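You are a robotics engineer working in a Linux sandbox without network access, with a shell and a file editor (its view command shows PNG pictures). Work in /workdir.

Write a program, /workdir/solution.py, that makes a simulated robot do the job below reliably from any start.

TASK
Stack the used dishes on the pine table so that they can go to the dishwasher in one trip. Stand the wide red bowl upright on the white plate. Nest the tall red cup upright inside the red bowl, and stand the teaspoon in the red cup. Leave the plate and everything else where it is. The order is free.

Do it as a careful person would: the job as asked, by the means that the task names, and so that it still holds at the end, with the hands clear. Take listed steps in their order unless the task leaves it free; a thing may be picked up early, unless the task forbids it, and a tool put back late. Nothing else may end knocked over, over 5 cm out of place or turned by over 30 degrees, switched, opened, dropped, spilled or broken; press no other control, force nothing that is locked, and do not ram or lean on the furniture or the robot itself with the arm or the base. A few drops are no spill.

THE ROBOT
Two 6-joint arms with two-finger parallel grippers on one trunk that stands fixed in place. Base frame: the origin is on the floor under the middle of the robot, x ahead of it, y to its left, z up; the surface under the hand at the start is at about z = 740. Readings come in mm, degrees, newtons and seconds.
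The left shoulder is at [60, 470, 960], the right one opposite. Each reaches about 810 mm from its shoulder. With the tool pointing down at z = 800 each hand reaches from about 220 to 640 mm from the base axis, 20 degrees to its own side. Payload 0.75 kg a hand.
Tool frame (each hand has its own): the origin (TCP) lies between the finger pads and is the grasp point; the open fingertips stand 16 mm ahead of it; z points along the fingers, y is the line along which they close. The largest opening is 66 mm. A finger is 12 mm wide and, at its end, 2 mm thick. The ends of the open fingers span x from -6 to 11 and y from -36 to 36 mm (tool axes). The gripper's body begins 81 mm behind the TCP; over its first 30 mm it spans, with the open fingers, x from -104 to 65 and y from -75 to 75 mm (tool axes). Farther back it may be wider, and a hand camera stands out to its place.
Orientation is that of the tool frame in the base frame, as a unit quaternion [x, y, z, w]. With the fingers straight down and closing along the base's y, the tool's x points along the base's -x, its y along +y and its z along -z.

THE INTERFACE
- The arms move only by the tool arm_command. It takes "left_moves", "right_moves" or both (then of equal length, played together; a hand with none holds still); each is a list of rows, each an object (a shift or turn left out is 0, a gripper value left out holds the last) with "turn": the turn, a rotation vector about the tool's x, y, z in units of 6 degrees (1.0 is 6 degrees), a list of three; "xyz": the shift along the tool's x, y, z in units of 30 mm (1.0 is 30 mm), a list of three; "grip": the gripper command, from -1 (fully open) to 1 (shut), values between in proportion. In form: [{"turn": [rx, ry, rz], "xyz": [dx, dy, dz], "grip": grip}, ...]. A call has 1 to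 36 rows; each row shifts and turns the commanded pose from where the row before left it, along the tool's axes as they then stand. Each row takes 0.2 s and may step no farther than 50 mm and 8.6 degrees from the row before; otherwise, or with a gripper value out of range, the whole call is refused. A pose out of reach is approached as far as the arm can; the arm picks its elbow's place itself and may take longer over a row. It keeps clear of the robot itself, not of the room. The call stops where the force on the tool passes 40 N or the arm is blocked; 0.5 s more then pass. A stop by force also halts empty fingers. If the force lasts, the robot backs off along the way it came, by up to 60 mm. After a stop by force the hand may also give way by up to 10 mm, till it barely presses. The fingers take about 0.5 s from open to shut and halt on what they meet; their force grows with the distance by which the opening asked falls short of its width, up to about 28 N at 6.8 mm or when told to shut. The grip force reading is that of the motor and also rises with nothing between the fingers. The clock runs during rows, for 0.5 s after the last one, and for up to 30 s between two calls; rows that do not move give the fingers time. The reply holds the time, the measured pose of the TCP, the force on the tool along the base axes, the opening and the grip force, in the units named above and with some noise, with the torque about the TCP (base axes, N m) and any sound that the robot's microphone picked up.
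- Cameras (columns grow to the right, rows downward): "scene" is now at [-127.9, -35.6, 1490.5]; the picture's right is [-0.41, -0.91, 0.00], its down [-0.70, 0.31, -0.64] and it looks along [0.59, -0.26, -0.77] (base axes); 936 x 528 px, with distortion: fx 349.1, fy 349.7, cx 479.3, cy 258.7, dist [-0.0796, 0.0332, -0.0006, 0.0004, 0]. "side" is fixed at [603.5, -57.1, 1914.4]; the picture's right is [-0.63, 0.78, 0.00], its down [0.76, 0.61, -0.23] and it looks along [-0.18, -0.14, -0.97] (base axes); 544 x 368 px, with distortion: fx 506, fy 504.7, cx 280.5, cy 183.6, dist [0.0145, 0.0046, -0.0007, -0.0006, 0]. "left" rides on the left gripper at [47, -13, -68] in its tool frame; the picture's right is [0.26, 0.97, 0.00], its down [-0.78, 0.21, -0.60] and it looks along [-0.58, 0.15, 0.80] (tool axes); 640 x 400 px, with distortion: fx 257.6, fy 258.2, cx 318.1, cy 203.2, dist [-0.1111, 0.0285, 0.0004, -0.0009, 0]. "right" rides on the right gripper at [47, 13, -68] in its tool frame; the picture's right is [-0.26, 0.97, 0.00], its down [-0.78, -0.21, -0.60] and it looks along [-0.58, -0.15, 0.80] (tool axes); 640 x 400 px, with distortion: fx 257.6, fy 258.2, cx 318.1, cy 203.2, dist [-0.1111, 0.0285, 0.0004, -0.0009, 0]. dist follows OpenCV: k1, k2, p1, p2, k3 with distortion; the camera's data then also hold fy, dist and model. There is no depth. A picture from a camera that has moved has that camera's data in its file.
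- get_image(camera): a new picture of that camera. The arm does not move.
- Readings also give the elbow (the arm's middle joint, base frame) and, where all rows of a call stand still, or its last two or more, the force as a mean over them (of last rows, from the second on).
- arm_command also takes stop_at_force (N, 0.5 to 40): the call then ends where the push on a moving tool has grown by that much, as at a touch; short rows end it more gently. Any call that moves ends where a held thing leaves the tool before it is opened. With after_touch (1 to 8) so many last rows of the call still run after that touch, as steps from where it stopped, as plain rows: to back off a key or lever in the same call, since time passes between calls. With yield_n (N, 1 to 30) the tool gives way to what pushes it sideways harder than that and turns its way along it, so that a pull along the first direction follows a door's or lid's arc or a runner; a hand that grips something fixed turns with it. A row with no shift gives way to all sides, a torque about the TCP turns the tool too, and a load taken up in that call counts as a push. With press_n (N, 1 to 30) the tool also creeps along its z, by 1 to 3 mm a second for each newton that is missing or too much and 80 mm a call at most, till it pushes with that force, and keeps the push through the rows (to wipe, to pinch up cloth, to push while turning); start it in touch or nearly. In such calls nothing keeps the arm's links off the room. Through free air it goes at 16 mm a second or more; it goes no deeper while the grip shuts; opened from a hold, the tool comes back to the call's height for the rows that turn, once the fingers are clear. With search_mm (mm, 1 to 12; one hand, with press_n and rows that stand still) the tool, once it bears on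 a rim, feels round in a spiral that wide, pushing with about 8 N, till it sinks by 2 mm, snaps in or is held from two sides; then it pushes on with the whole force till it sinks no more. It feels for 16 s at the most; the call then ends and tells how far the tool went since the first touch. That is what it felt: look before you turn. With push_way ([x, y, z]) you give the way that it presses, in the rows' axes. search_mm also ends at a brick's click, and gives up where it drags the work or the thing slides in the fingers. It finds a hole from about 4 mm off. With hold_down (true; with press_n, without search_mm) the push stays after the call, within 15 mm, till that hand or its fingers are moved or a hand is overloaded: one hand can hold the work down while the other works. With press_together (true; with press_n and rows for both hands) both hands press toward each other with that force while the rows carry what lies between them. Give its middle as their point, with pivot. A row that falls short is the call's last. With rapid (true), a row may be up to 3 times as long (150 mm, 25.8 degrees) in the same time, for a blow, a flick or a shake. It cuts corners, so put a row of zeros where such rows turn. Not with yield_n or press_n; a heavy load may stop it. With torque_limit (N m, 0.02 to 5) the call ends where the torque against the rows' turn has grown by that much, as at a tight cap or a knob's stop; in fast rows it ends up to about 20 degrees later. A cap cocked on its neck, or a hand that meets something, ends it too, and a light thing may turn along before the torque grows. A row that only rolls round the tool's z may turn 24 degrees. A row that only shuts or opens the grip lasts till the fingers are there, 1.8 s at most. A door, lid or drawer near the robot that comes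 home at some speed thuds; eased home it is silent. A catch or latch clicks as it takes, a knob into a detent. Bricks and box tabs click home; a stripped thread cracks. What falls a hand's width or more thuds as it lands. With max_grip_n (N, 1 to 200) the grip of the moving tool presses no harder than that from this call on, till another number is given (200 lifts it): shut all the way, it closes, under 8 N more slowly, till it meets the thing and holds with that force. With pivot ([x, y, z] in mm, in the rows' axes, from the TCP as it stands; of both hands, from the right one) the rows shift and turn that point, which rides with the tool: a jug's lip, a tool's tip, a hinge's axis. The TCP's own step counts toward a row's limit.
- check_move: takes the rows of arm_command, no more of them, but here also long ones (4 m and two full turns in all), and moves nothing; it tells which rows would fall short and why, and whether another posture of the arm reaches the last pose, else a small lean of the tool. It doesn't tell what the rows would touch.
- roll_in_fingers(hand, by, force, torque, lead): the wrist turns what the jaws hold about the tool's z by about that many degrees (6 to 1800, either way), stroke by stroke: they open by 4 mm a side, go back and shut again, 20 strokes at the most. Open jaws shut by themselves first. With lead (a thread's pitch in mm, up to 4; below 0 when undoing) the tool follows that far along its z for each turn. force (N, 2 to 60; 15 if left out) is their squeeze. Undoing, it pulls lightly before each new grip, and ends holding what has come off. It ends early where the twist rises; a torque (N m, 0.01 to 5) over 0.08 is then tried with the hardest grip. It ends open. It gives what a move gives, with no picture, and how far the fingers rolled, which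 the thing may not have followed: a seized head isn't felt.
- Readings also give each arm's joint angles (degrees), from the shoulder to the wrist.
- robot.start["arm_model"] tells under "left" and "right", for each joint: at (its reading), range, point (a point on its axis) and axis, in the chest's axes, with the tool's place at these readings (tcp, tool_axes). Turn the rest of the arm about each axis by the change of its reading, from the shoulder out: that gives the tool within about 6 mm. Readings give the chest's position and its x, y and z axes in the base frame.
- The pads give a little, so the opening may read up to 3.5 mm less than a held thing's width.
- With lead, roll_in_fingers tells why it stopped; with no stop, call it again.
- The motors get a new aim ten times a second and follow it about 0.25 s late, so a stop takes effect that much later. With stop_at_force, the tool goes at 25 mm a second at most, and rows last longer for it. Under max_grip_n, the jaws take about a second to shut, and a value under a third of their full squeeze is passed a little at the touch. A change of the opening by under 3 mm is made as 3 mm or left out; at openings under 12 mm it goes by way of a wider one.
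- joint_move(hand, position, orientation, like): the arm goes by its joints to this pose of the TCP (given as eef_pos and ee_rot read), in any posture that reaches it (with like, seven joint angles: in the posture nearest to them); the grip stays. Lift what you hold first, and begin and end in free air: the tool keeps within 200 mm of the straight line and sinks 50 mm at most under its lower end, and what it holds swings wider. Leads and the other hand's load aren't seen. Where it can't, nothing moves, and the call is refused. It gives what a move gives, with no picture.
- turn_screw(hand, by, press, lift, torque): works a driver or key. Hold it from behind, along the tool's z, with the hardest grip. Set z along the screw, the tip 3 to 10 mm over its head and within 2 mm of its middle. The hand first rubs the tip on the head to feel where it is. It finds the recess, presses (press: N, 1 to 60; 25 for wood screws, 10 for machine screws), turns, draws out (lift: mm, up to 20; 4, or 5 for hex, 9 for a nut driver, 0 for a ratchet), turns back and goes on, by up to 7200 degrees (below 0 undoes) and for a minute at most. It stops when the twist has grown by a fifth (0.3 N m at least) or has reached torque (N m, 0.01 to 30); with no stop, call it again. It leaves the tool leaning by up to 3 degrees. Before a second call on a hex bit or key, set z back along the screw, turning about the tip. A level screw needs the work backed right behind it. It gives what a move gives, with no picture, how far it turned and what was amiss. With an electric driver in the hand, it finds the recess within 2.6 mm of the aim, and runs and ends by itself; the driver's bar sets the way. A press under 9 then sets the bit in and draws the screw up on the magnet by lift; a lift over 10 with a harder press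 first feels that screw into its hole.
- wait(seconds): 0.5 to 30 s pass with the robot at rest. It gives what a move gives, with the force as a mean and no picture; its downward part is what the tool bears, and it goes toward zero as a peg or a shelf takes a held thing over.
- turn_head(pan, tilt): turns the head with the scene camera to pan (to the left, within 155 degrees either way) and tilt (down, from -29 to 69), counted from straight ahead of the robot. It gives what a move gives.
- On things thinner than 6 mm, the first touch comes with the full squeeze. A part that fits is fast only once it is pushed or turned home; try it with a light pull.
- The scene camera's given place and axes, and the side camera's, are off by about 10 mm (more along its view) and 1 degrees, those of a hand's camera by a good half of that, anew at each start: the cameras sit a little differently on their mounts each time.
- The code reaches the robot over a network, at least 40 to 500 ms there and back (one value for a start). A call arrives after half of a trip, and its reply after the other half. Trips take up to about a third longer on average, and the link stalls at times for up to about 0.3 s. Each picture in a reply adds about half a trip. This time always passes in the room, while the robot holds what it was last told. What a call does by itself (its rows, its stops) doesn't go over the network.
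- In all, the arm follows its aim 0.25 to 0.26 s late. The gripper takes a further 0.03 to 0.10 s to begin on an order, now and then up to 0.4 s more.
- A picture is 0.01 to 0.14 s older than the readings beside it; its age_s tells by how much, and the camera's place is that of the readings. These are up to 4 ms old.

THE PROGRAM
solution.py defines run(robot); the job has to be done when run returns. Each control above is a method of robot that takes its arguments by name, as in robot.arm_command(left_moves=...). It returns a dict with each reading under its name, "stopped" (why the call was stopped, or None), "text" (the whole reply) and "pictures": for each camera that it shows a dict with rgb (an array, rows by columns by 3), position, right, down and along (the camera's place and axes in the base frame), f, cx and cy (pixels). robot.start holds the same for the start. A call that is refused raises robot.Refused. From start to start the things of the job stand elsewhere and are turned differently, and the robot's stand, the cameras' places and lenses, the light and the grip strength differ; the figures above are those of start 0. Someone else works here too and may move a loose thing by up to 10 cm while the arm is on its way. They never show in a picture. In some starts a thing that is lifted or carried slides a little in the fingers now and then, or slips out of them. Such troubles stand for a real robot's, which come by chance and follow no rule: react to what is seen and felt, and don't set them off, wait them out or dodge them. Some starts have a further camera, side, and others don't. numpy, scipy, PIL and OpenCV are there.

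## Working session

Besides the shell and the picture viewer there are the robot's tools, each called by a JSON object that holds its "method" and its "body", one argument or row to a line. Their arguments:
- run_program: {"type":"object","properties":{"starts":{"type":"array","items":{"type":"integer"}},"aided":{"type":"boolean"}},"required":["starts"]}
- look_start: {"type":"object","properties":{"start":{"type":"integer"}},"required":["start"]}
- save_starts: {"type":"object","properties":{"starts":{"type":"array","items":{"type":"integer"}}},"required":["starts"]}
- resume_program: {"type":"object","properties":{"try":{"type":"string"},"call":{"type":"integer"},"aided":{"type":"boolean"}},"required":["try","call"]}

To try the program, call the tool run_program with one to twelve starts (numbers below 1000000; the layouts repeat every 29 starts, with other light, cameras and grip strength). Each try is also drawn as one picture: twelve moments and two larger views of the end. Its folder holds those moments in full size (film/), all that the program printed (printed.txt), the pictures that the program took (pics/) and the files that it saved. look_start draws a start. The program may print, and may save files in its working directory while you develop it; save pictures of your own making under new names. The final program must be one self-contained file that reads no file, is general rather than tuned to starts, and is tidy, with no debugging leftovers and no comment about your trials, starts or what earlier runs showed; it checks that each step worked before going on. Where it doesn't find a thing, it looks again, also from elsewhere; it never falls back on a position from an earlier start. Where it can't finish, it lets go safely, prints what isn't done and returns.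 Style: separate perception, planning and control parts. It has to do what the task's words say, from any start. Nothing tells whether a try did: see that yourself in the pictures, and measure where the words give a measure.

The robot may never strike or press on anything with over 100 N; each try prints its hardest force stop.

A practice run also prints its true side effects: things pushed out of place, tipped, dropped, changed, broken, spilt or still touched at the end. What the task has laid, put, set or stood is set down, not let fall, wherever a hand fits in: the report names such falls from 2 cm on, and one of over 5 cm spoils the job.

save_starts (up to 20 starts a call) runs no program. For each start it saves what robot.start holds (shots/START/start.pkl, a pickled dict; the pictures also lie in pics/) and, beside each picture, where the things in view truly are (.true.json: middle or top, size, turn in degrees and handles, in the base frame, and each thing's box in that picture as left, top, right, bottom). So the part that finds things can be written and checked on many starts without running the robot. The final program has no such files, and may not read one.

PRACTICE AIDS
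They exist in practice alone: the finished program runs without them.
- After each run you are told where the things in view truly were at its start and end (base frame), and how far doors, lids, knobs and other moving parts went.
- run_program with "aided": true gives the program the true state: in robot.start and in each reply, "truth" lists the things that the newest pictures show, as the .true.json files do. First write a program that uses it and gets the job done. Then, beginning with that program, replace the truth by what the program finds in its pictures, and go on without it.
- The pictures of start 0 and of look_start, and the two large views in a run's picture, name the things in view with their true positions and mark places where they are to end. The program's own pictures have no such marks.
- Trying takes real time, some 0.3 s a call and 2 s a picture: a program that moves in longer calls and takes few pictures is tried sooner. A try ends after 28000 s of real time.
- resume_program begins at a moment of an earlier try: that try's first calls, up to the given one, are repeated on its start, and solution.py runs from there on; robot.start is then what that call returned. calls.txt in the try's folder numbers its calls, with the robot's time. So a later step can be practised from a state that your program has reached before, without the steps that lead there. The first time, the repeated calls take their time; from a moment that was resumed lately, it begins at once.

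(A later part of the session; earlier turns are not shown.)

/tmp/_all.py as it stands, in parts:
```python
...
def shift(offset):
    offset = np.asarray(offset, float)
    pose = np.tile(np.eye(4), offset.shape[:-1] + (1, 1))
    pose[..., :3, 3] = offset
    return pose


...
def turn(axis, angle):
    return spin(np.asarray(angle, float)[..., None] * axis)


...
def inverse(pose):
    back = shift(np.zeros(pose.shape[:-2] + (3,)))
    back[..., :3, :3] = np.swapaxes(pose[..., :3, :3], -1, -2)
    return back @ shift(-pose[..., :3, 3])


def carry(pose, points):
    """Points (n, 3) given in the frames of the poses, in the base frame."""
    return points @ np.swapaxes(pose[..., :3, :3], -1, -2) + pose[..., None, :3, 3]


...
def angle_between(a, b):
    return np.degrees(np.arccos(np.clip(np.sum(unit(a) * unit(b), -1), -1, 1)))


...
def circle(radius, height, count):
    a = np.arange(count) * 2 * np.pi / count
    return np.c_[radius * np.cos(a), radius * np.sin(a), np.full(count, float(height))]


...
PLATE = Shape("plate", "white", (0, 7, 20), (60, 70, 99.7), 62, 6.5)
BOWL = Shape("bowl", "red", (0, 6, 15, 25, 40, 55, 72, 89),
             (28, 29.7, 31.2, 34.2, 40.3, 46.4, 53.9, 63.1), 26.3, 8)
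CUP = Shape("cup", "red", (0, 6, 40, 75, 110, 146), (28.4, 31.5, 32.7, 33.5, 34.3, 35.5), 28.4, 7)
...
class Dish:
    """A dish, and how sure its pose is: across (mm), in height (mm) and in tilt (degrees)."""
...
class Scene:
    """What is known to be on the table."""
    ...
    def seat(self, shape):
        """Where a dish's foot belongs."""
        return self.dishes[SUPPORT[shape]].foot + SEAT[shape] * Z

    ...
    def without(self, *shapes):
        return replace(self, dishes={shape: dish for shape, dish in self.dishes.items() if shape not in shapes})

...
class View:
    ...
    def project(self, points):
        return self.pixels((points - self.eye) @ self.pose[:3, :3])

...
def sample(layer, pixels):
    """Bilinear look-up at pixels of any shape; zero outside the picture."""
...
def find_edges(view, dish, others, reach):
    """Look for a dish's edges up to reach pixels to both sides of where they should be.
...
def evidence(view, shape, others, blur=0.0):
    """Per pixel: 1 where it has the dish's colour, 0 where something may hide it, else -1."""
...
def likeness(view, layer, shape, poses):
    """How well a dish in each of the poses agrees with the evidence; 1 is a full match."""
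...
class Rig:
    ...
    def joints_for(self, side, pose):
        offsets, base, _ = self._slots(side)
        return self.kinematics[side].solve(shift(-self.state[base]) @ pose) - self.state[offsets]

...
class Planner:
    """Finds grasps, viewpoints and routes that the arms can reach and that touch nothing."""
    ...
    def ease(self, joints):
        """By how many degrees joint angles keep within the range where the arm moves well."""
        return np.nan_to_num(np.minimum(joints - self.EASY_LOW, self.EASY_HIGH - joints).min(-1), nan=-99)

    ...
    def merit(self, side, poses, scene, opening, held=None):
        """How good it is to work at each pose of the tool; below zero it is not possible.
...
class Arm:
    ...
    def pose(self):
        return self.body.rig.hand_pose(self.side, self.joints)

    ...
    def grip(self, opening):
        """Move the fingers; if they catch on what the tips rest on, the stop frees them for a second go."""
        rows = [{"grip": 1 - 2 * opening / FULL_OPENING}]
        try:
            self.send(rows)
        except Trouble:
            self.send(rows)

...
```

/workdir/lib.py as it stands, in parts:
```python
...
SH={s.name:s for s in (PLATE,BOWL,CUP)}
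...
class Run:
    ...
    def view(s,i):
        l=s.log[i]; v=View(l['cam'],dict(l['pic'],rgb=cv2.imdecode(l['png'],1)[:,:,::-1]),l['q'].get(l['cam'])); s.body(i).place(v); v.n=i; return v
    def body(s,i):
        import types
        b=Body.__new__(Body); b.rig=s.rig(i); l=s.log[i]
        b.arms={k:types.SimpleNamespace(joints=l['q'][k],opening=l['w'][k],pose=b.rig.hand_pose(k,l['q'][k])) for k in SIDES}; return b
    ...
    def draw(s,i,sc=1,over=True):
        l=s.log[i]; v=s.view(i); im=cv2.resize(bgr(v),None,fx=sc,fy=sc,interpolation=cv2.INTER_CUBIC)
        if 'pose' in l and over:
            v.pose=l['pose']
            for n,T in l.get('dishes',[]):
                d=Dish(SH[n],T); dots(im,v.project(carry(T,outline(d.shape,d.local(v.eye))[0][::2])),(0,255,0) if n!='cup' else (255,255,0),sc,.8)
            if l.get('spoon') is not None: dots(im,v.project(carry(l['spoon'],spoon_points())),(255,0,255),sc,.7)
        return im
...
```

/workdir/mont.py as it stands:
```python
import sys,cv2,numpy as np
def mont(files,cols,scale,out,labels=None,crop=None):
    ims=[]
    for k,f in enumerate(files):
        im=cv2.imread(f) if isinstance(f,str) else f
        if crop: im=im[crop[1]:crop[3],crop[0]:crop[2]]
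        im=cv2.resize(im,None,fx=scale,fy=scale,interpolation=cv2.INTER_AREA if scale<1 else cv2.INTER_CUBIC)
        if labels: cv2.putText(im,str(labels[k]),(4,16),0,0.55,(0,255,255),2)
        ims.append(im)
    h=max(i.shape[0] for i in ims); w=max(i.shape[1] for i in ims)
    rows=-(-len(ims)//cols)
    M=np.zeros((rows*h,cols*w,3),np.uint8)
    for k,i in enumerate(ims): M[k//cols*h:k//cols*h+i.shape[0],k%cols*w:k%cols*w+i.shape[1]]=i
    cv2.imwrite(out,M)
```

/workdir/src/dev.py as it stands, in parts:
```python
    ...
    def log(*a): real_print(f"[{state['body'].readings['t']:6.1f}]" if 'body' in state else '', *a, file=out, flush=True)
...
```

```bash
cd /workdir; sed -n '/seat_dish cup/,/put_aside/p' runs/023_start105/out.txt | head -28 | cut -c1-200; echo; grep -B7 "TROUBLE" runs/023_start107/out.txt | cut -c1-200 | tail -18; echo;  grep -B5 "TROUBLE" runs/023_start109/out.txt | cut -c1-200; echo; grep -B7 -A8 "TROUBLE" runs/023_start103/out.txt | cut -c1-200
```

```text
[  99.2] seat_dish cup
[  99.2]    fit ['s33', 'l34', 'r35'] L  | cup [ 499.8 -429.3  755.5] t1.0 261/265 | plate [605.9 346.5 740. ] t0.0 19/69 | bowl [ 318.8 -307.2  748.1] t0.2 220/272
[  99.2] carry_dish
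[ 104.6]       r pace20 at [ 305.5 -278.3  990.5] off [ 2.2 -1.   5.8] 0.7deg F [10.4, 7.6, 3.2] w 2.7
[ 104.6]    fit ['s36', 'l37', 'r38'] L  | cup [ 320.4 -306.9  863.3] t0.8 195/212 | plate [ 322.2 -306.8  740.1] t0.2 111/167 | bowl [ 319.  -308.1  746.8] t0.6 256/311
[ 106.8]       r pace10 at [ 304.1 -277.6  992.6] off [-1.3 -0.5  2.5] 0.4deg F [-2.2, -1.6, -8.6] w 2.7
[ 109.0]       r pace10 at [ 308.1 -274.   929.6] off [ 2.7  3.1 12.6] 2.0deg F [2.1, 0.2, 6.7] w 2.7
[ 110.0]       r pace10 at [ 306.2 -276.4  919.4] off [0.8 0.7 2.4] 0.6deg F [1.8, 1.5, 6.4] w 2.7
[ 110.8]       r pace10 at [ 305.1 -277.3  917.4] off [-0.3 -0.2  0.4] 0.3deg F [2.0, 2.9, 6.5] w 2.7
[ 110.8]    fit ['s39', 'l40', 'r41'] -  | cup [ 318.8 -308.3  790.7] t0.2 140/279 | plate [ 322.1 -306.6  740.2] t0.2 107/169
[ 110.8]    fit ['s39', 'l40', 'r41'] -  | plate [ 322.2 -306.7  740.2] t0.2 105/150 | bowl [ 319.2 -307.7  746.6] t0.5 217/311
[ 110.8]    fit ['s39', 'l40', 'r41'] -  | plate [ 322.2 -307.1  740.2] t0.2 105/150 | bowl [ 319.1 -308.2  746.6] t0.6 206/268 | cup [ 315.  -313.2  828.5] t5.8 33/90
[ 110.8]    fit ['s39', 'l40', 'r41'] -  | plate [ 322.3 -307.4  740.2] t0.2 105/152 | bowl [ 319.3 -308.3  746.7] t0.5 210/269 | cup [ 319.  -308.2  789.6] t3.1 142/225
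[ 110.8]    fit ['s39', 'l40', 'r41'] -  | plate [ 322.4 -306.6  740.2] t0.2 104/151 | bowl [ 319.3 -307.5  746.8] t0.6 211/274 | cup [ 318.3 -308.3  811.1] t1.8 109/165
[ 110.8]    fit ['s39', 'l40', 'r41'] -  | plate [ 321.8 -306.8  740.2] t0.2 77/118 | bowl [ 318.4 -307.8  746.7] t0.7 164/236 | cup [ 327.3 -319.8  882.2] t35.0 42/92
[ 115.4]       r pace10 at [ 303.9 -279.4  911.5] off [-0.2 -1.7 -5.9] 1.4deg F [10.5, 6.9, 0.5] w 2.7
[ 116.2]       r pace10 at [ 304.8 -279.   913.8] off [ 0.6 -1.4 -3.6] 0.7deg F [10.1, 7.8, -2.0] w 2.7
[ 117.6]       r pace10 at [ 304.2 -275.9  892. ] off [0.  1.7 8.8] 1.3deg F [0.5, 1.6, 15.3] w 2.8
[ 118.3]       r pace10 at [ 304.4 -274.2  891.1] off [0.3 3.5 7.9] 1.7deg F [-5.5, 1.4, 23.6] w 2.8
[ 119.1]       r pace10 at [ 305.  -274.1  890.6] off [0.9 3.6 7.4] 1.8deg F [-9.9, 0.2, 31.3] w 2.9
[ 120.3] TROUBLE the right arm stopped: stopped in row 1 (right hand): the force on the tool passed its limit at 40 N (the readings are from after the stop); the commanded pose is now the measured one
[ 120.3] PRINT Trying again: the right arm stopped: stopped in row 1 (right hand): the force on the tool passed its limit at 40 N (the readings are from after the stop); the commanded pose is now the 
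[ 120.3] withdraw
[ 120.3] put_aside
[ 167.2] seat_dish cup
[ 167.2]    fit ['s58', 'l59', 'r60'] L  | cup [ 408.9 -161.1  761.1] t1.8 293/303 | plate [ 322.6 -306.6  740.5] t0.3 125/132 | bowl [ 318.8 -306.5  747. ] t0.3 265/312
[ 167.2] carry_dish
[ 172.4]       r pace20 at [ 323.1 -272.5  995.9] off [ 0.2  1.1 10.7] 1.3deg F [8.7, 7.8, 3.7] w 2.2

--
[ 130.4]       r pace10 at [338.5  41.7 925.1] off [ 0.3  1.9 -0.3] 0.3deg F [9.0, 14.7, -4.7] w 4.4
[ 131.8]       r pace10 at [339.2  42.  912. ] off [0.9 2.2 8.7] 0.8deg F [10.9, 18.3, 1.4] w 3.8
[ 132.5]       r pace10 at [338.9  40.8 908.7] off [0.6 1.  5.4] 0.6deg F [10.9, 16.0, 2.5] w 3.6
[ 133.3]       r pace10 at [338.5  40.  907.5] off [0.2 0.2 4.2] 0.5deg F [6.6, 10.6, 2.1] w 3.6
[ 134.1]       r pace10 at [338.6  39.8 906.4] off [ 0.4 -0.   3.1] 0.5deg F [-3.9, -8.1, -2.7] w 3.6
[ 134.8]       r pace10 at [337.2  39.4 908.2] off [-1.1 -0.4  4.9] 0.1deg F [-12.1, -21.6, -4.1] w 3.6
[ 134.8]    fit ['s47', 'l48', 'r49'] L  | cup [369.   49.2 781. ] t3.9 295/299 | plate [368.2  46.  740.3] t0.4 129/136 | bowl [371.9  50.3 746.5] t0.5 220/242
[ 134.8] TROUBLE the right hand cannot set the cup down there
--
[ 181.5]       r pace10 at [ 299.  -124.8  865.3] off [-0.1 -2.6 -2.3] 0.8deg F [-4.5, -8.1, -4.0] w 35.7
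[ 182.2]       r pace10 at [ 299.6 -122.8  865.6] off [ 0.5 -0.7 -2. ] 0.5deg F [4.2, 3.7, -1.1] w 35.7
[ 183.2]    right grip 0 -> 4.6 28.9 [ 299.7 -122.4  865.8] F [1.6, 1.5, 0.8]
[ 184.2]       r pace10 at [ 297.7 -124.6  875. ] off [ -2.   -2.1 -10.7] 1.0deg F [-1.0, -0.7, -10.4] w 4.6
[ 184.9]       r pace10 at [ 299.9 -122.9  884.1] off [ 0.3 -0.5 -1.6] 0.7deg F [1.3, 0.7, -8.7] w 4.0
[ 184.9] seat_dish cup
[ 184.9]    fit ['s66', 'l67', 'r68'] L  | cup [ 334.6 -114.4  760.4] t3.9 313/316 | plate [368.3  45.5 740.6] t0.6 112/118 | bowl [372.3  50.2 746.6] t0.2 255/272
[ 184.9] TROUBLE the right hand cannot set the cup down there

[  54.7]       r pace10 at [ 565.8 -115.7  824.4] off [-0.3 -0.5 -7.9] 0.6deg F [16.8, 14.9, -6.3] w 1.9
[  55.6]       r pace10 at [ 566.5 -115.2  828.7] off [ 0.4  0.  -3.7] 0.4deg F [8.0, 6.1, -7.3] w 1.9
[  55.6] seat_dish bowl
[  55.6]    fit ['s14', 'l15', 'r16'] L  | bowl [ 621.9 -104.8  760.5] t3.6 146/150 | plate [331.4 -66.  740.8] t0.3 96/178 | cup [ 611.  -298.2  739.6] t0.2 65/68
[  55.6]    fit ['s14', 'l15', 'r16'] -  | bowl [ 622.  -104.7  760.6] t3.7 145/150 | cup [ 611.2 -298.1  739.6] t0.2 65/68 | plate [331.5 -66.  740.8] t0.3 96/177
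[  55.6] TROUBLE the plate is not in sight
--
[ 108.3]       r pace10 at [ 560.1 -114.5  823.2] off [-1.1 -0.9 -8.9] 0.8deg F [10.6, 9.0, -7.0] w 3.1
[ 109.2]       r pace10 at [ 560.5 -114.1  827.9] off [-0.7 -0.5 -4.2] 0.7deg F [-3.2, -2.0, -9.0] w 3.1
[ 109.2] seat_dish bowl
[ 109.2]    fit ['s33', 'l34', 'r35'] L  | bowl [ 615.7 -117.   758.9] t2.0 142/148 | plate [331.5 -65.6 741.2] t0.3 86/170 | cup [ 610.3 -297.8  739.7] t0.3 97/97
[ 109.2]    fit ['s33', 'l34', 'r35'] -  | bowl [ 615.8 -116.9  758.9] t2.0 141/147 | cup [ 610.5 -297.9  739.7] t0.3 96/97 | plate [331.5 -65.6 741.2] t0.3 84/169
[ 109.2] TROUBLE the plate is not in sight

[  39.3]       l pace36 at [483.4 203.7 883.1] off [-1.2  2.6  6.7] 0.6deg F [-10.0, 8.5, 1.9] w 66.0
[  39.3]    fit ['s10', 'l11'] -  | plate [389.4  18.4 740.6] t0.3 95/95 | bowl [567.3 230.  739.7] t0.2 48/178 | cup [ 586.3 -168.4  739.6] t0.2 173/174
[  39.3]    fit ['s10', 'l11'] -  | plate [389.4  18.4 740.6] t0.3 94/94 | cup [ 586.4 -168.4  739.5] t0.2 174/174 | bowl [567.3 230.  739.7] t0.2 48/178
[  39.3]    fit ['s10', 'l11'] -  | plate [389.3  18.3 740.6] t0.3 95/95 | cup [ 586.3 -168.5  739.5] t0.2 173/175 | bowl [510.3 213.8 794.4] t89.1 55/181
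[  39.3]    fit ['s10', 'l11'] -  | plate [388.7  18.8 740.6] t0.3 94/94 | cup [ 585.8 -167.7  739.5] t0.2 174/174 | bowl [554.3 225.1 753.7] t1.2 46/173
[  39.3]    fit ['s10', 'l11'] -  | plate [389.2  18.3 740.6] t0.3 95/95 | cup [ 585.8 -168.4  739.5] t0.2 174/174 | bowl [563.5 207.  801.6] t86.9 29/154
[  39.3]    fit ['s10', 'l11'] -  | plate [388.4  18.6 740.6] t0.3 94/94 | cup [ 585.2 -167.9  739.5] t0.2 174/174 | bowl [560.  276.7 792.8] t83.6 23/147
[  39.3] TROUBLE the bowl is not in sight
[  39.3] PRINT Trying again: the bowl is not in sight
[  39.3] withdraw
[  45.2]       l pace36 at [ 321.9  433.5 1087.7] off [ 2.5  1.4 -0.5] 0.5deg F [11.5, -0.5, 5.6] w 66.0
[  47.9]       r pace36 at [ 320.7 -432.6 1091.1] off [ 2.4 -0.2  1.3] 1.1deg F [12.5, 0.4, 5.5] w 66.0
[  47.9] survey
[  47.9] other_views
[  47.9]    fit ['s12', 'l13', 'r14'] L  | plate [389.8  18.5 740.4] t0.3 239/239 | bowl [502.8 239.9 740.1] t0.1 386/394 | cup [ 586.5 -167.6  739.7] t0.2 368/372
[  47.9] move_dish bowl
```

```bash
cd /workdir; python3 - <<'E'
from lib import *
a=Run('023_start105'); b=Run('023_start109'); c=Run('023_start103')
def d(r,i):
    im=r.draw(i,1,False)
    return im[40:440,150:790] if r.log[i]['cam']=='scene' else im
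mont([d(a,i) for i in (39,40,41)]+[d(b,i) for i in (14,15,16)]+[d(a,i) for i in (33,34,35)],3,1,'v/a.png',[str(i) for i in (39,40,41,14,15,16,33,34,35)])
E
```

```text
(no output)
```

View /workdir/v/a.png

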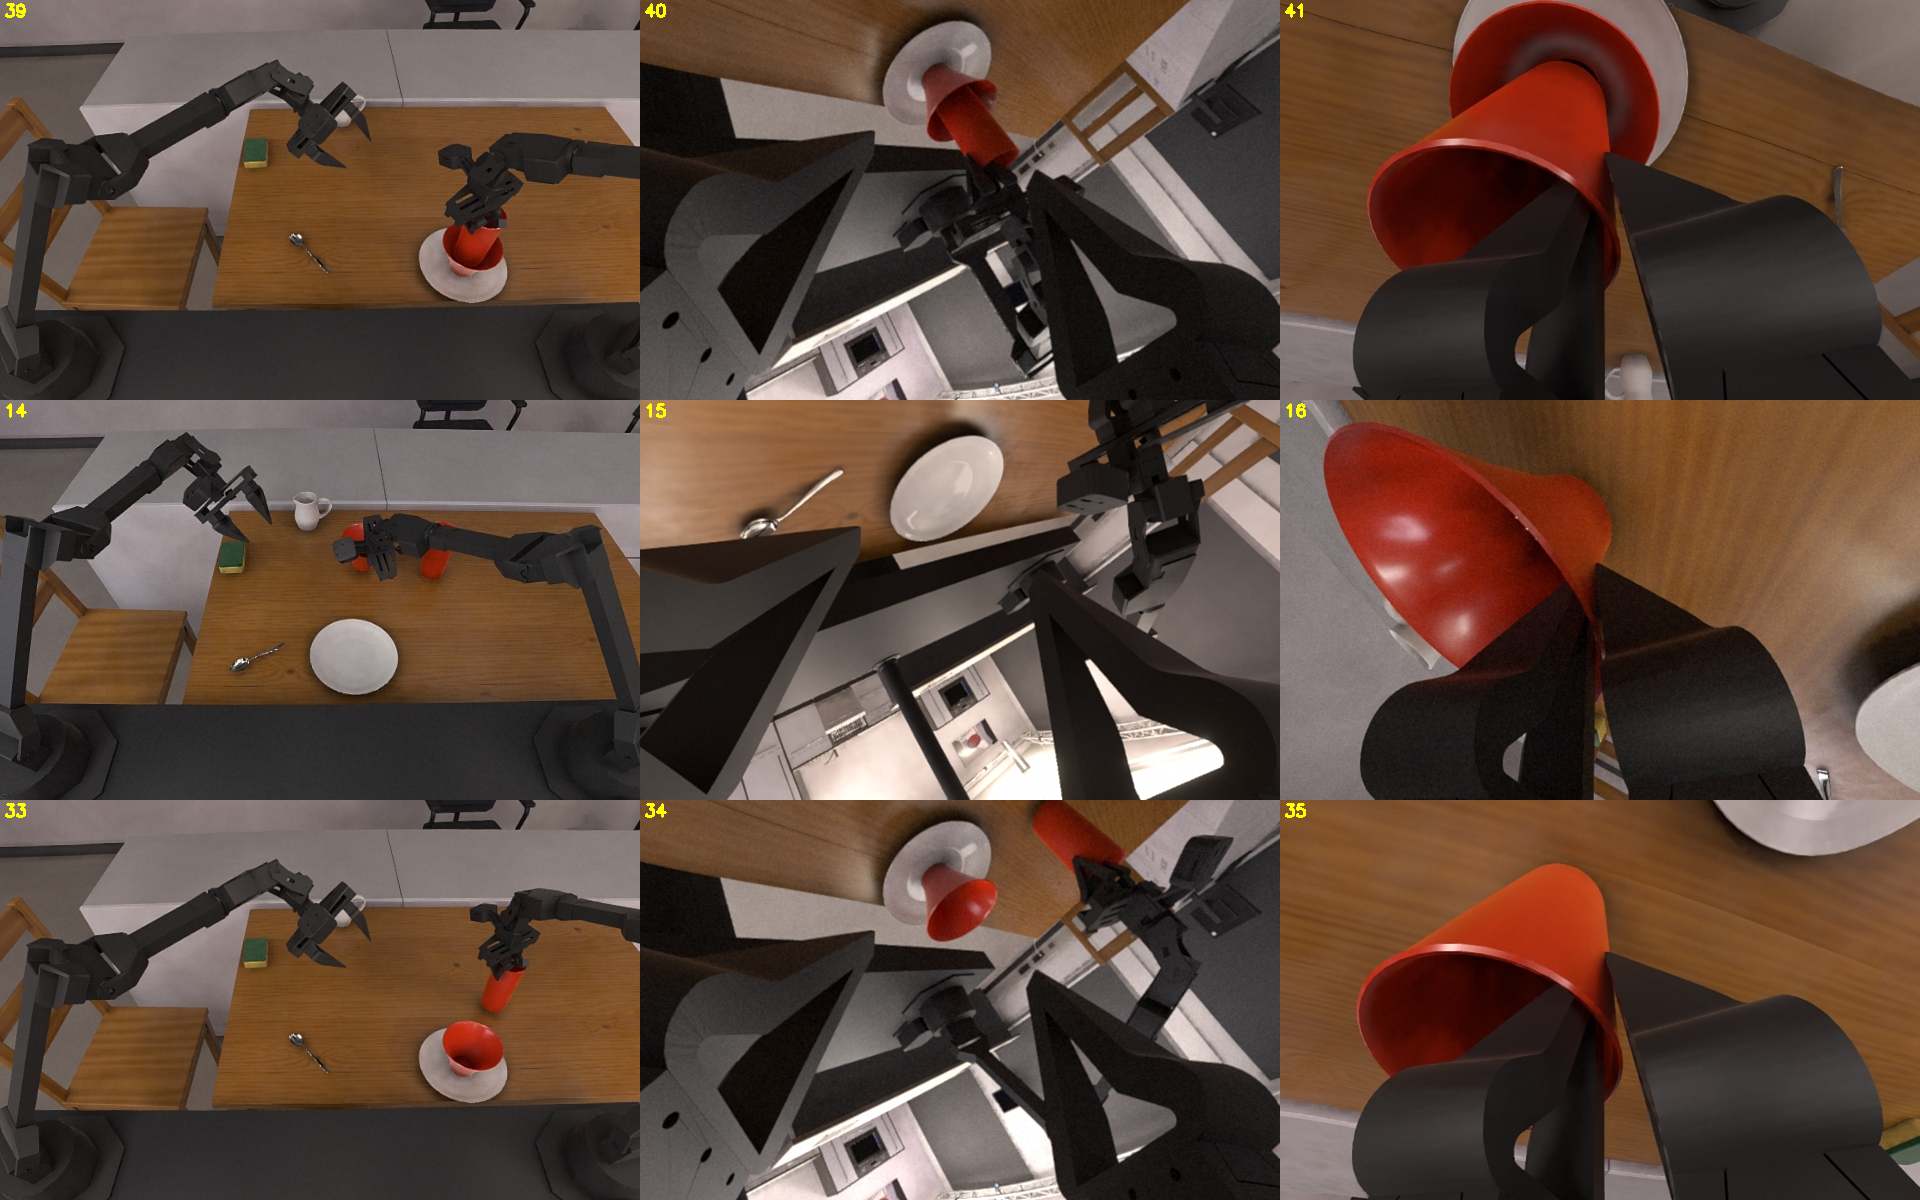

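```bash
cd /workdir; cat > t33.py <<'E'
from lib import *
def case(run,idx):
    r=Run(run); vs=[r.view(i) for i in idx]; return r,vs,r.rig(idx[0])
r,vs,rig=case('023_start109',[14,15,16])
print([ (n,T[:3,3]) for n,T in r.log[12]['dishes']])
pl=Dish(PLATE,dict(r.log[12]['dishes'])['plate'])
for v in vs:
    for reach in (9,2):
        e=find_edges(v,pl,[],reach); 
        if e.expected: print(v.camera,reach,len(e.points),e.expected, np.median(np.linalg.norm(v.project(carry(pl.pose,e.points))-e.pixels,axis=1)) if len(e.points) else '')
v=vs[1]; ring=v.project(carry(pl.pose,circle(93,20,12))); print(sample(v.maps['white'],ring).round(2)); print(sample(v.image,ring))
r,vs,rig=case('023_start105',[39,40,41])
ds={SH[n]:Dish(SH[n],T) for n,T in r.log[36]['dishes']}; ds[CUP]=Dish(CUP,shift([318.8,-308.3,790.7]))
for v in vs: print(v.camera, likeness(v,evidence(v,BOWL,[ds[CUP],ds[PLATE]]),BOWL,ds[BOWL].pose[None]), likeness(v,evidence(v,PLATE,[ds[CUP]]),PLATE,ds[PLATE].pose[None]))
r=Run('023_start107')
for i in (47,66):
    b=r.body(i); arm=b.arms['right']; P=Planner(b.rig); sc=Scene({SH[n]:Dish(SH[n],T) for n,T in r.log[i]['dishes']}); grip=inverse(sc.dishes[CUP].pose)@arm.pose
    ends=shift(sc.seat(CUP))@turn(Z,np.arange(0,360,5.)); m=P.merit('right',ends@grip,sc.without(CUP),36,CUP); e=P.ease(b.rig.joints_for('right',shift(95*Z)@ends@grip))
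    print(m[m>-20],e[m>-20], angle_between(grip[:3,2],-Z))
E
python3 t33.py
```

```text
[('plate', array([332.2, -65.5, 740.8])), ('bowl', array([ 617.8, -106.5,  739.7])), ('cup', array([ 610.8, -297. ,  739.6]))]
scene 9 83 83 0.11940425211795609
scene 2 83 83 0.11940425211795609
left 9 6 82 1.260811524494831
left 2 6 82 1.260811524494831
right 9 6 13 0.34649690231688013
right 2 6 13 0.34649690231688013
[0.5 0.4 0.3 0.2 0.2 0.2 0.1 0.2 0.3 0.4 0.5 0.5]
[[209.3 192.  182.2]
 [208.6 190.  180.5]
 [194.  176.3 167. ]
 [173.2 156.1 148.1]
 [175.4 159.4 149. ]
 [176.8 159.4 151.7]
 [160.6 145.4 136.5]
 [166.1 152.  144.2]
 [183.8 168.2 158.5]
 [200.1 183.4 174. ]
 [217.  201.  190.8]
 [228.8 209.8 199.8]]
scene [0.4] [0.7]
left [-0.5] [-0.6]
right [0.1] [0.2]
[ 11.5  12.1  12.5  12.7  12.6  12.3  11.7  10.9   9.9   8.6   7.    5.    2.7  -0.   -3.3  -7.5 -13.5 -16.5  -9.2  -5.2 -10.4 -15.6  -3.    2.4   7.9   9.5  10.6] [-16.8 -14.3 -13.1 -12.6 -12.8 -13.8 -15.8 -20.  -99.  -99.  -99.  -99.  -99.  -99.  -99.  -99.  -99.  -99.  -99.  -99.  -99.  -99.  -99.  -99.  -99.  -99.  -99. ] 9.40848482197106
[ 13.4  13.6  13.6  13.3  12.8  12.   11.    9.7   8.2   6.3   4.1   1.4  -1.8  -5.7 -11.  -17.6  -9.6  -4.7  -1.   -6.  -11.4 -16.9  -1.6   4.    9.6  12.2  12.9] [ -9.7  -9.2  -9.3  -9.9 -11.2 -13.4 -17.  -99.  -99.  -99.  -99.  -99.  -99.  -99.  -99.  -99.  -99.  -99.  -99.  -99.  -99.  -99.  -99.  -99.  -15.9 -12.8 -10.9] 11.027282379234281
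```

```bash
cd /workdir && wc -l src/*.py && cat src/p1_geometry.py
```

```text
    70 src/base0.py
    70 src/dev.py
    29 src/exp1.py
    29 src/exp2.py
    27 src/exp3.py
    18 src/exp4.py
   344 src/p1_geometry.py
   633 src/p2_perception.py
   362 src/p3_planning.py
   172 src/p4_control.py
   431 src/p5_job.py
    82 src/vis0.py
    14 src/x1.py
    30 src/x2.py
    32 src/x3.py
    20 src/x4.py
    54 src/x5.py
  2417 total
"""Stack the dishes: the bowl on the plate, the cup in the bowl, the teaspoon in the cup.

Parts: geometry and models, perception, planning, control, and the job itself.
Units are mm and degrees; poses are 4 x 4 matrices in the base frame.
"""
from dataclasses import dataclass, field, replace
from itertools import product

import cv2
import numpy as np
from scipy.spatial import cKDTree
from scipy.spatial.transform import Rotation

# ======================================================================================
# Geometry and models
# ======================================================================================

X, Y, Z = np.eye(3)
SIDES = ("left", "right")
TABLE_Z = 740.0
PLATFORM_TOP, PLATFORM_FRONT = 833.0, 192.0  # the slab that the arms stand on
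TRUNK_FRONT = 25.0


class Trouble(Exception):
    """A step did not work; the job looks again and tries anew."""


def other_side(side):
    return SIDES[1 - SIDES.index(side)]


def unit(v):
    return v / np.maximum(np.linalg.norm(v, axis=-1, keepdims=True), 1e-9)


def grid(*axes):
    """All combinations of the values on the axes, one to a row."""
    return np.stack(np.meshgrid(*axes, indexing="ij"), -1).reshape(-1, len(axes)).astype(float)


def span(half, step):
    return np.arange(-half, half + step / 2, step)


def shift(offset):
    offset = np.asarray(offset, float)
    pose = np.tile(np.eye(4), offset.shape[:-1] + (1, 1))
    pose[..., :3, 3] = offset
    return pose


def spin(rotvec):
    """The pose that turns by a rotation vector."""
    rotvec = np.asarray(rotvec, float)
    pose = shift(np.zeros(rotvec.shape))
    matrices = Rotation.from_rotvec(np.nan_to_num(rotvec).reshape(-1, 3), degrees=True).as_matrix()
    pose[..., :3, :3] = matrices.reshape(rotvec.shape + (3,))
    return pose


def turn(axis, angle):
    return spin(np.asarray(angle, float)[..., None] * axis)


def rotvec_of(pose):
    return Rotation.from_matrix(pose[..., :3, :3]).as_rotvec(degrees=True)


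def inverse(pose):
    back = shift(np.zeros(pose.shape[:-2] + (3,)))
    back[..., :3, :3] = np.swapaxes(pose[..., :3, :3], -1, -2)
    return back @ shift(-pose[..., :3, 3])


def carry(pose, points):
    """Points (n, 3) given in the frames of the poses, in the base frame."""
    return points @ np.swapaxes(pose[..., :3, :3], -1, -2) + pose[..., None, :3, 3]


def twist_about(point, twist):
    """The motion that turns by twist[:3] about the point and shifts by twist[3:]."""
    return shift(point + twist[3:]) @ spin(twist[:3]) @ shift(-point)


def blend(start, end, parts):
    """Poses on the straight way from one pose to another."""
    parts = np.asarray(parts, float)[:, None]
    poses = start @ spin(parts * rotvec_of(inverse(start) @ end))
    poses[:, :3, 3] = start[:3, 3] + parts * (end[:3, 3] - start[:3, 3])
    return poses


def resample(rows, marks, at):
    """Interpolate the rows, which belong to the marks, at other marks."""
    return np.stack([np.interp(at, marks, column) for column in np.transpose(rows)], -1)


def angle_between(a, b):
    return np.degrees(np.arccos(np.clip(np.sum(unit(a) * unit(b), -1), -1, 1)))


def upright_to(axis):
    """The least turn that takes z to the axis."""
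    return spin(unit(np.cross(Z, axis) + 1e-7 * X) * np.asarray(angle_between(axis, Z))[..., None])


def as_balls(points, radius=0.0):
    return np.concatenate([points, np.broadcast_to(radius, points.shape[:-1])[..., None]], -1)


def circle(radius, height, count):
    a = np.arange(count) * 2 * np.pi / count
    return np.c_[radius * np.cos(a), radius * np.sin(a), np.full(count, float(height))]


@dataclass(frozen=True)
class Shape:
    """A dish as a thin shell of revolution about z, with its foot at z = 0."""

    name: str
    colour: str
    heights: tuple
    radii: tuple
    floor_radius: float
    floor_height: float

    @property
    def height(self):
        return self.heights[-1]

    @property
    def rim(self):
        return self.radii[-1]

    def radius(self, z):
        return np.interp(z, self.heights, self.radii)

    def slope(self, z):
        return (self.radius(z + 1) - self.radius(z - 1)) / 2

    def skin(self, scale=1.0):
        """Points spread over the wall."""
        levels = np.linspace(3, self.height - 1, 6)
        return np.concatenate([circle(self.radius(z) * scale, z, 16) for z in levels])

    def distance(self, points):
        """Distance from points in the dish's frame to its wall or floor."""
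        z, r = points[..., 2], np.hypot(points[..., 0], points[..., 1])
        beyond = np.maximum(np.maximum(z - self.height, -z), 0)
        wall = np.hypot(beyond, r - self.radius(z) + WALL / 2) - WALL / 2
        floor = np.hypot(np.maximum(r - self.floor_radius, 0),
                         np.maximum(np.maximum(z - self.floor_height, -z), 0))
        return np.minimum(wall, floor)


WALL = 2.5
PLATE = Shape("plate", "white", (0, 7, 20), (60, 70, 99.7), 62, 6.5)
BOWL = Shape("bowl", "red", (0, 6, 15, 25, 40, 55, 72, 89),
             (28, 29.7, 31.2, 34.2, 40.3, 46.4, 53.9, 63.1), 26.3, 8)
CUP = Shape("cup", "red", (0, 6, 40, 75, 110, 146), (28.4, 31.5, 32.7, 33.5, 34.3, 35.5), 28.4, 7)
SUPPORT = {BOWL: PLATE, CUP: BOWL}
SEAT = {BOWL: 6.5, CUP: 19.0}  # height of a dish's foot over the foot of its support
PLAY = {BOWL: 20.0, CUP: 10.0}  # how far from the middle of its support a dish may stand


@dataclass
class Dish:
    """A dish, and how sure its pose is: across (mm), in height (mm) and in tilt (degrees)."""

    shape: Shape
    pose: np.ndarray
    doubt: tuple = (30.0, 0.3, 0.1)

    @property
    def foot(self):
        return self.pose[:3, 3]

    @property
    def tilt(self):
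        return angle_between(self.pose[:3, 2], Z)

    def local(self, points):
        return (points - self.foot) @ self.pose[:3, :3]

    def moved_from(self, pose):
        """How far the foot or the rim lies from where it would in another pose."""
        axis = np.array([0 * Z, self.shape.height * Z])
        return np.linalg.norm(carry(self.pose, axis) - carry(pose, axis), axis=1).max()


# The spoon's frame has its origin under the handle's end, x toward its bowl and z up.
# Its cross-sections are: x, half its width, z.
SPOON = np.array([[0, 3.5, 2.5], [10, 4.7, 2], [22, 4.8, 2.3], [50, 3.9, 7.2], [86, 2.4, 13], [96, 4, 11.5],
                  [103, 10, 10.5], [111, 13.6, 10], [119, 14.5, 10], [127, 12.8, 10], [135, 8, 10], [140, 2, 10]])
SPOON_TIP = SPOON[-1] * [1, 0, 1]
SPOON_MIDDLE = np.array([70.0, 0, 0])


def spoon_points():
    """Points along both edges of the spoon."""
    return np.r_[SPOON, SPOON * [1, -1, 1]]


# The hand in the tool frame. A finger's cross-sections are: z, least x, greatest x, thickness.
FULL_OPENING = 66.0
FINGER = np.array([[16, -1, 9, 2], [0, -4, 13, 7], [-20, -10, 18, 14], [-40, -21, 27, 24],
                   [-60, -28, 28, 27]], float)
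FINGER_OUTLINE = np.array([[-6, 0, -14], [-0.7, 0, 16], [8.9, 0, 16], [8.9, 1.6, 16], [16.3, 11, -14]])
PAD_X = 4.0
PINCH = np.array([PAD_X, 0, 14])  # where the fingertips hold the spoon
HAND_BALLS = np.array(
    [[0, y, -88, 27] for y in (-58, -30, 0, 30, 58)]
    + [[50, y, -78, 17] for y in (-13, 13)]
    + [[-88, 0, -113, 32], [-50, 0, -115, 25], [0, 0, -125, 38], [0, 0, -165, 40], [0, 0, -200, 42]],
    float)


def finger_points(opening, step=5.0):
    """Points along the edges of both fingers."""
    z = np.arange(16, -61, -step)
    low, high, thick = (np.interp(-z, -FINGER[:, 0], FINGER[:, k]) for k in (1, 2, 3))
    return np.concatenate([np.c_[x, sign * (opening / 2 + y), z]
                           for x in (low, high) for y in (0 * z, thick) for sign in (-1, 1)])


class Kinematics:
    """A six-joint arm with a roll, pitch, roll wrist. All methods take batches."""

    JOINTS = [0, 1, 3, 4, 5, 6]  # the third of the seven readings is a fixed joint
    LINK_TO_TOOL = turn(Y, 90)

    def __init__(self, model, chest):
        points, axes = np.array(model["point"]), np.array(model["axis"])
        self.shoulder = points[1] + chest
        upper = points[3] - points[1]
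        self.upper = np.linalg.norm(upper)
        self.fore = np.linalg.norm(points[5] - points[3])
        self.hand = np.linalg.norm(model["tcp"] - points[5])
        self.sense = np.sign(axes[0][2])
        self.crank = np.degrees(np.arcsin(unit(upper) @ np.cross(axes[1], Z))) - model["at"][1]
        self.low, self.high = np.array(model["range"])[self.JOINTS].T

    def frames(self, q):
        """The frame after each joint, with x along the link, and last the tool's."""
        waist = shift(self.shoulder) @ turn(Z, self.sense * q[..., 0])
        upper = waist @ turn(Y, q[..., 1] + self.crank - 90)
        fore = upper @ shift(self.upper * X) @ turn(Y, q[..., 2] - self.crank)
        rolled = fore @ shift(self.fore * X) @ turn(X, self.sense * q[..., 3])
        pitched = rolled @ turn(Y, q[..., 4])
        hand = pitched @ turn(X, self.sense * q[..., 5])
        return waist, upper, fore, rolled, pitched, hand, hand @ shift(self.hand * X) @ self.LINK_TO_TOOL

    def forward(self, q):
        return self.frames(q)[-1]

    def links(self, q):
        """Balls that cover the upper arm and the forearm."""
        _, upper, fore, *_ = self.frames(q)
        parts = np.linspace(0.15, 1, 6)[:, None] * X
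        return as_balls(np.concatenate([carry(upper, parts * self.upper), carry(fore, parts * self.fore)], -2), 48.0)

    def twists(self, q, point):
        """For each joint, the turn and the shift of the point that one degree gives (6 x 6)."""
        columns = []
        for frame, axis in zip(self.frames(q), (Z * self.sense, Y, Y, X * self.sense, Y, X * self.sense)):
            axis = frame[:3, :3] @ axis
            columns.append(np.r_[axis, np.radians(np.cross(axis, point - frame[:3, 3]))])
        return np.array(columns).T

    def solve(self, pose):
        """Joint angles for a pose of the tool, elbow up and wrist bent down; NaN out of reach."""
        wrist = pose[..., :3, 3] - self.hand * pose[..., :3, 2] - self.shoulder
        reach = np.linalg.norm(wrist, axis=-1)
        reach = np.where((reach < self.upper + self.fore) & (reach > 100), reach, np.nan)
        waist = np.degrees(np.arctan2(wrist[..., 1], wrist[..., 0]))
        lift = np.arccos((self.upper**2 + reach**2 - self.fore**2) / (2 * self.upper * reach))
        bend = np.arccos((reach**2 - self.upper**2 - self.fore**2) / (2 * self.upper * self.fore))
        shoulder = 90 - np.degrees(np.arcsin(wrist[..., 2] / reach) + lift) - self.crank
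        elbow = np.degrees(bend) + self.crank
        rest = turn(Y, 90 - shoulder - elbow) @ turn(Z, -waist) @ pose @ inverse(self.LINK_TO_TOOL)
        pitch = np.degrees(np.arccos(np.clip(rest[..., 0, 0], -1, 1)))
        roll = np.degrees(np.arctan2(rest[..., 1, 0], -rest[..., 2, 0]))
        twist = np.degrees(np.arctan2(rest[..., 0, 1], rest[..., 0, 2]))
        return np.stack([self.sense * waist, shoulder, elbow, self.sense * roll, pitch, self.sense * twist], -1)


@dataclass
class Load:
    """A thing in a hand: a dish's shape, or None for the spoon, and the tool's pose in its frame."""

    side: str
    shape: Shape
    grip: np.ndarray

    def points(self, tool):
        """Points that the thing takes up, for poses of the tool; the spoon may also swing down."""
        if self.shape:
            return carry(tool @ inverse(self.grip), self.shape.skin())
        overhang = SPOON_TIP[0] - 2 * carry(self.grip, PINCH[None])[0, 0]
        plumb = carry(tool, PINCH[None]) - np.linspace(0, 1.2 * max(overhang, 0), 5)[:, None] * Z
        plumb[..., 2] = np.maximum(plumb[..., 2], TABLE_Z + 40)
        return np.concatenate([carry(tool @ inverse(self.grip), spoon_points()), plumb], -2)


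@dataclass
class Scene:
    """What is known to be on the table."""

    dishes: dict = field(default_factory=dict)  # Shape -> Dish
    spoon: np.ndarray = None  # its pose, if it has been found
    clutter: cKDTree = None  # points that fill the other things
    spots: np.ndarray = None  # points on the table, well inside its edge

    def seat(self, shape):
        """Where a dish's foot belongs."""
        return self.dishes[SUPPORT[shape]].foot + SEAT[shape] * Z

    def seated(self, shape):
        """Whether a dish stands upright in the middle of its support."""
        if shape not in self.dishes or SUPPORT[shape] not in self.dishes:
            return False
        dish = self.dishes[shape]
        miss = dish.foot - self.seat(shape)
        return np.hypot(*miss[:2]) < PLAY[shape] and abs(miss[2]) < 9 and dish.tilt < 7

    def rests_in(self, shape, other):
        """Whether one dish is in or over another."""
        return np.hypot(*self.dishes[other].local(self.dishes[shape].foot)[:2]) < other.rim

    def without(self, *shapes):
        return replace(self, dishes={shape: dish for shape, dish in self.dishes.items() if shape not in shapes})

    def clearance(self, balls):
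        """Least distance from balls (..., n, 4) to the platform and the things on the table."""
        points = np.nan_to_num(balls[..., :3])
        gaps = np.hypot(np.maximum(points[..., 0] - PLATFORM_FRONT, 0), np.maximum(points[..., 2] - PLATFORM_TOP, 0))
        for dish in self.dishes.values():
            gaps = np.minimum(gaps, dish.shape.distance(dish.local(points)))
        if self.clutter is not None:
            gaps = np.minimum(gaps, self.clutter.query(points, distance_upper_bound=100)[0])
        return (gaps - balls[..., 3]).min(-1)
```

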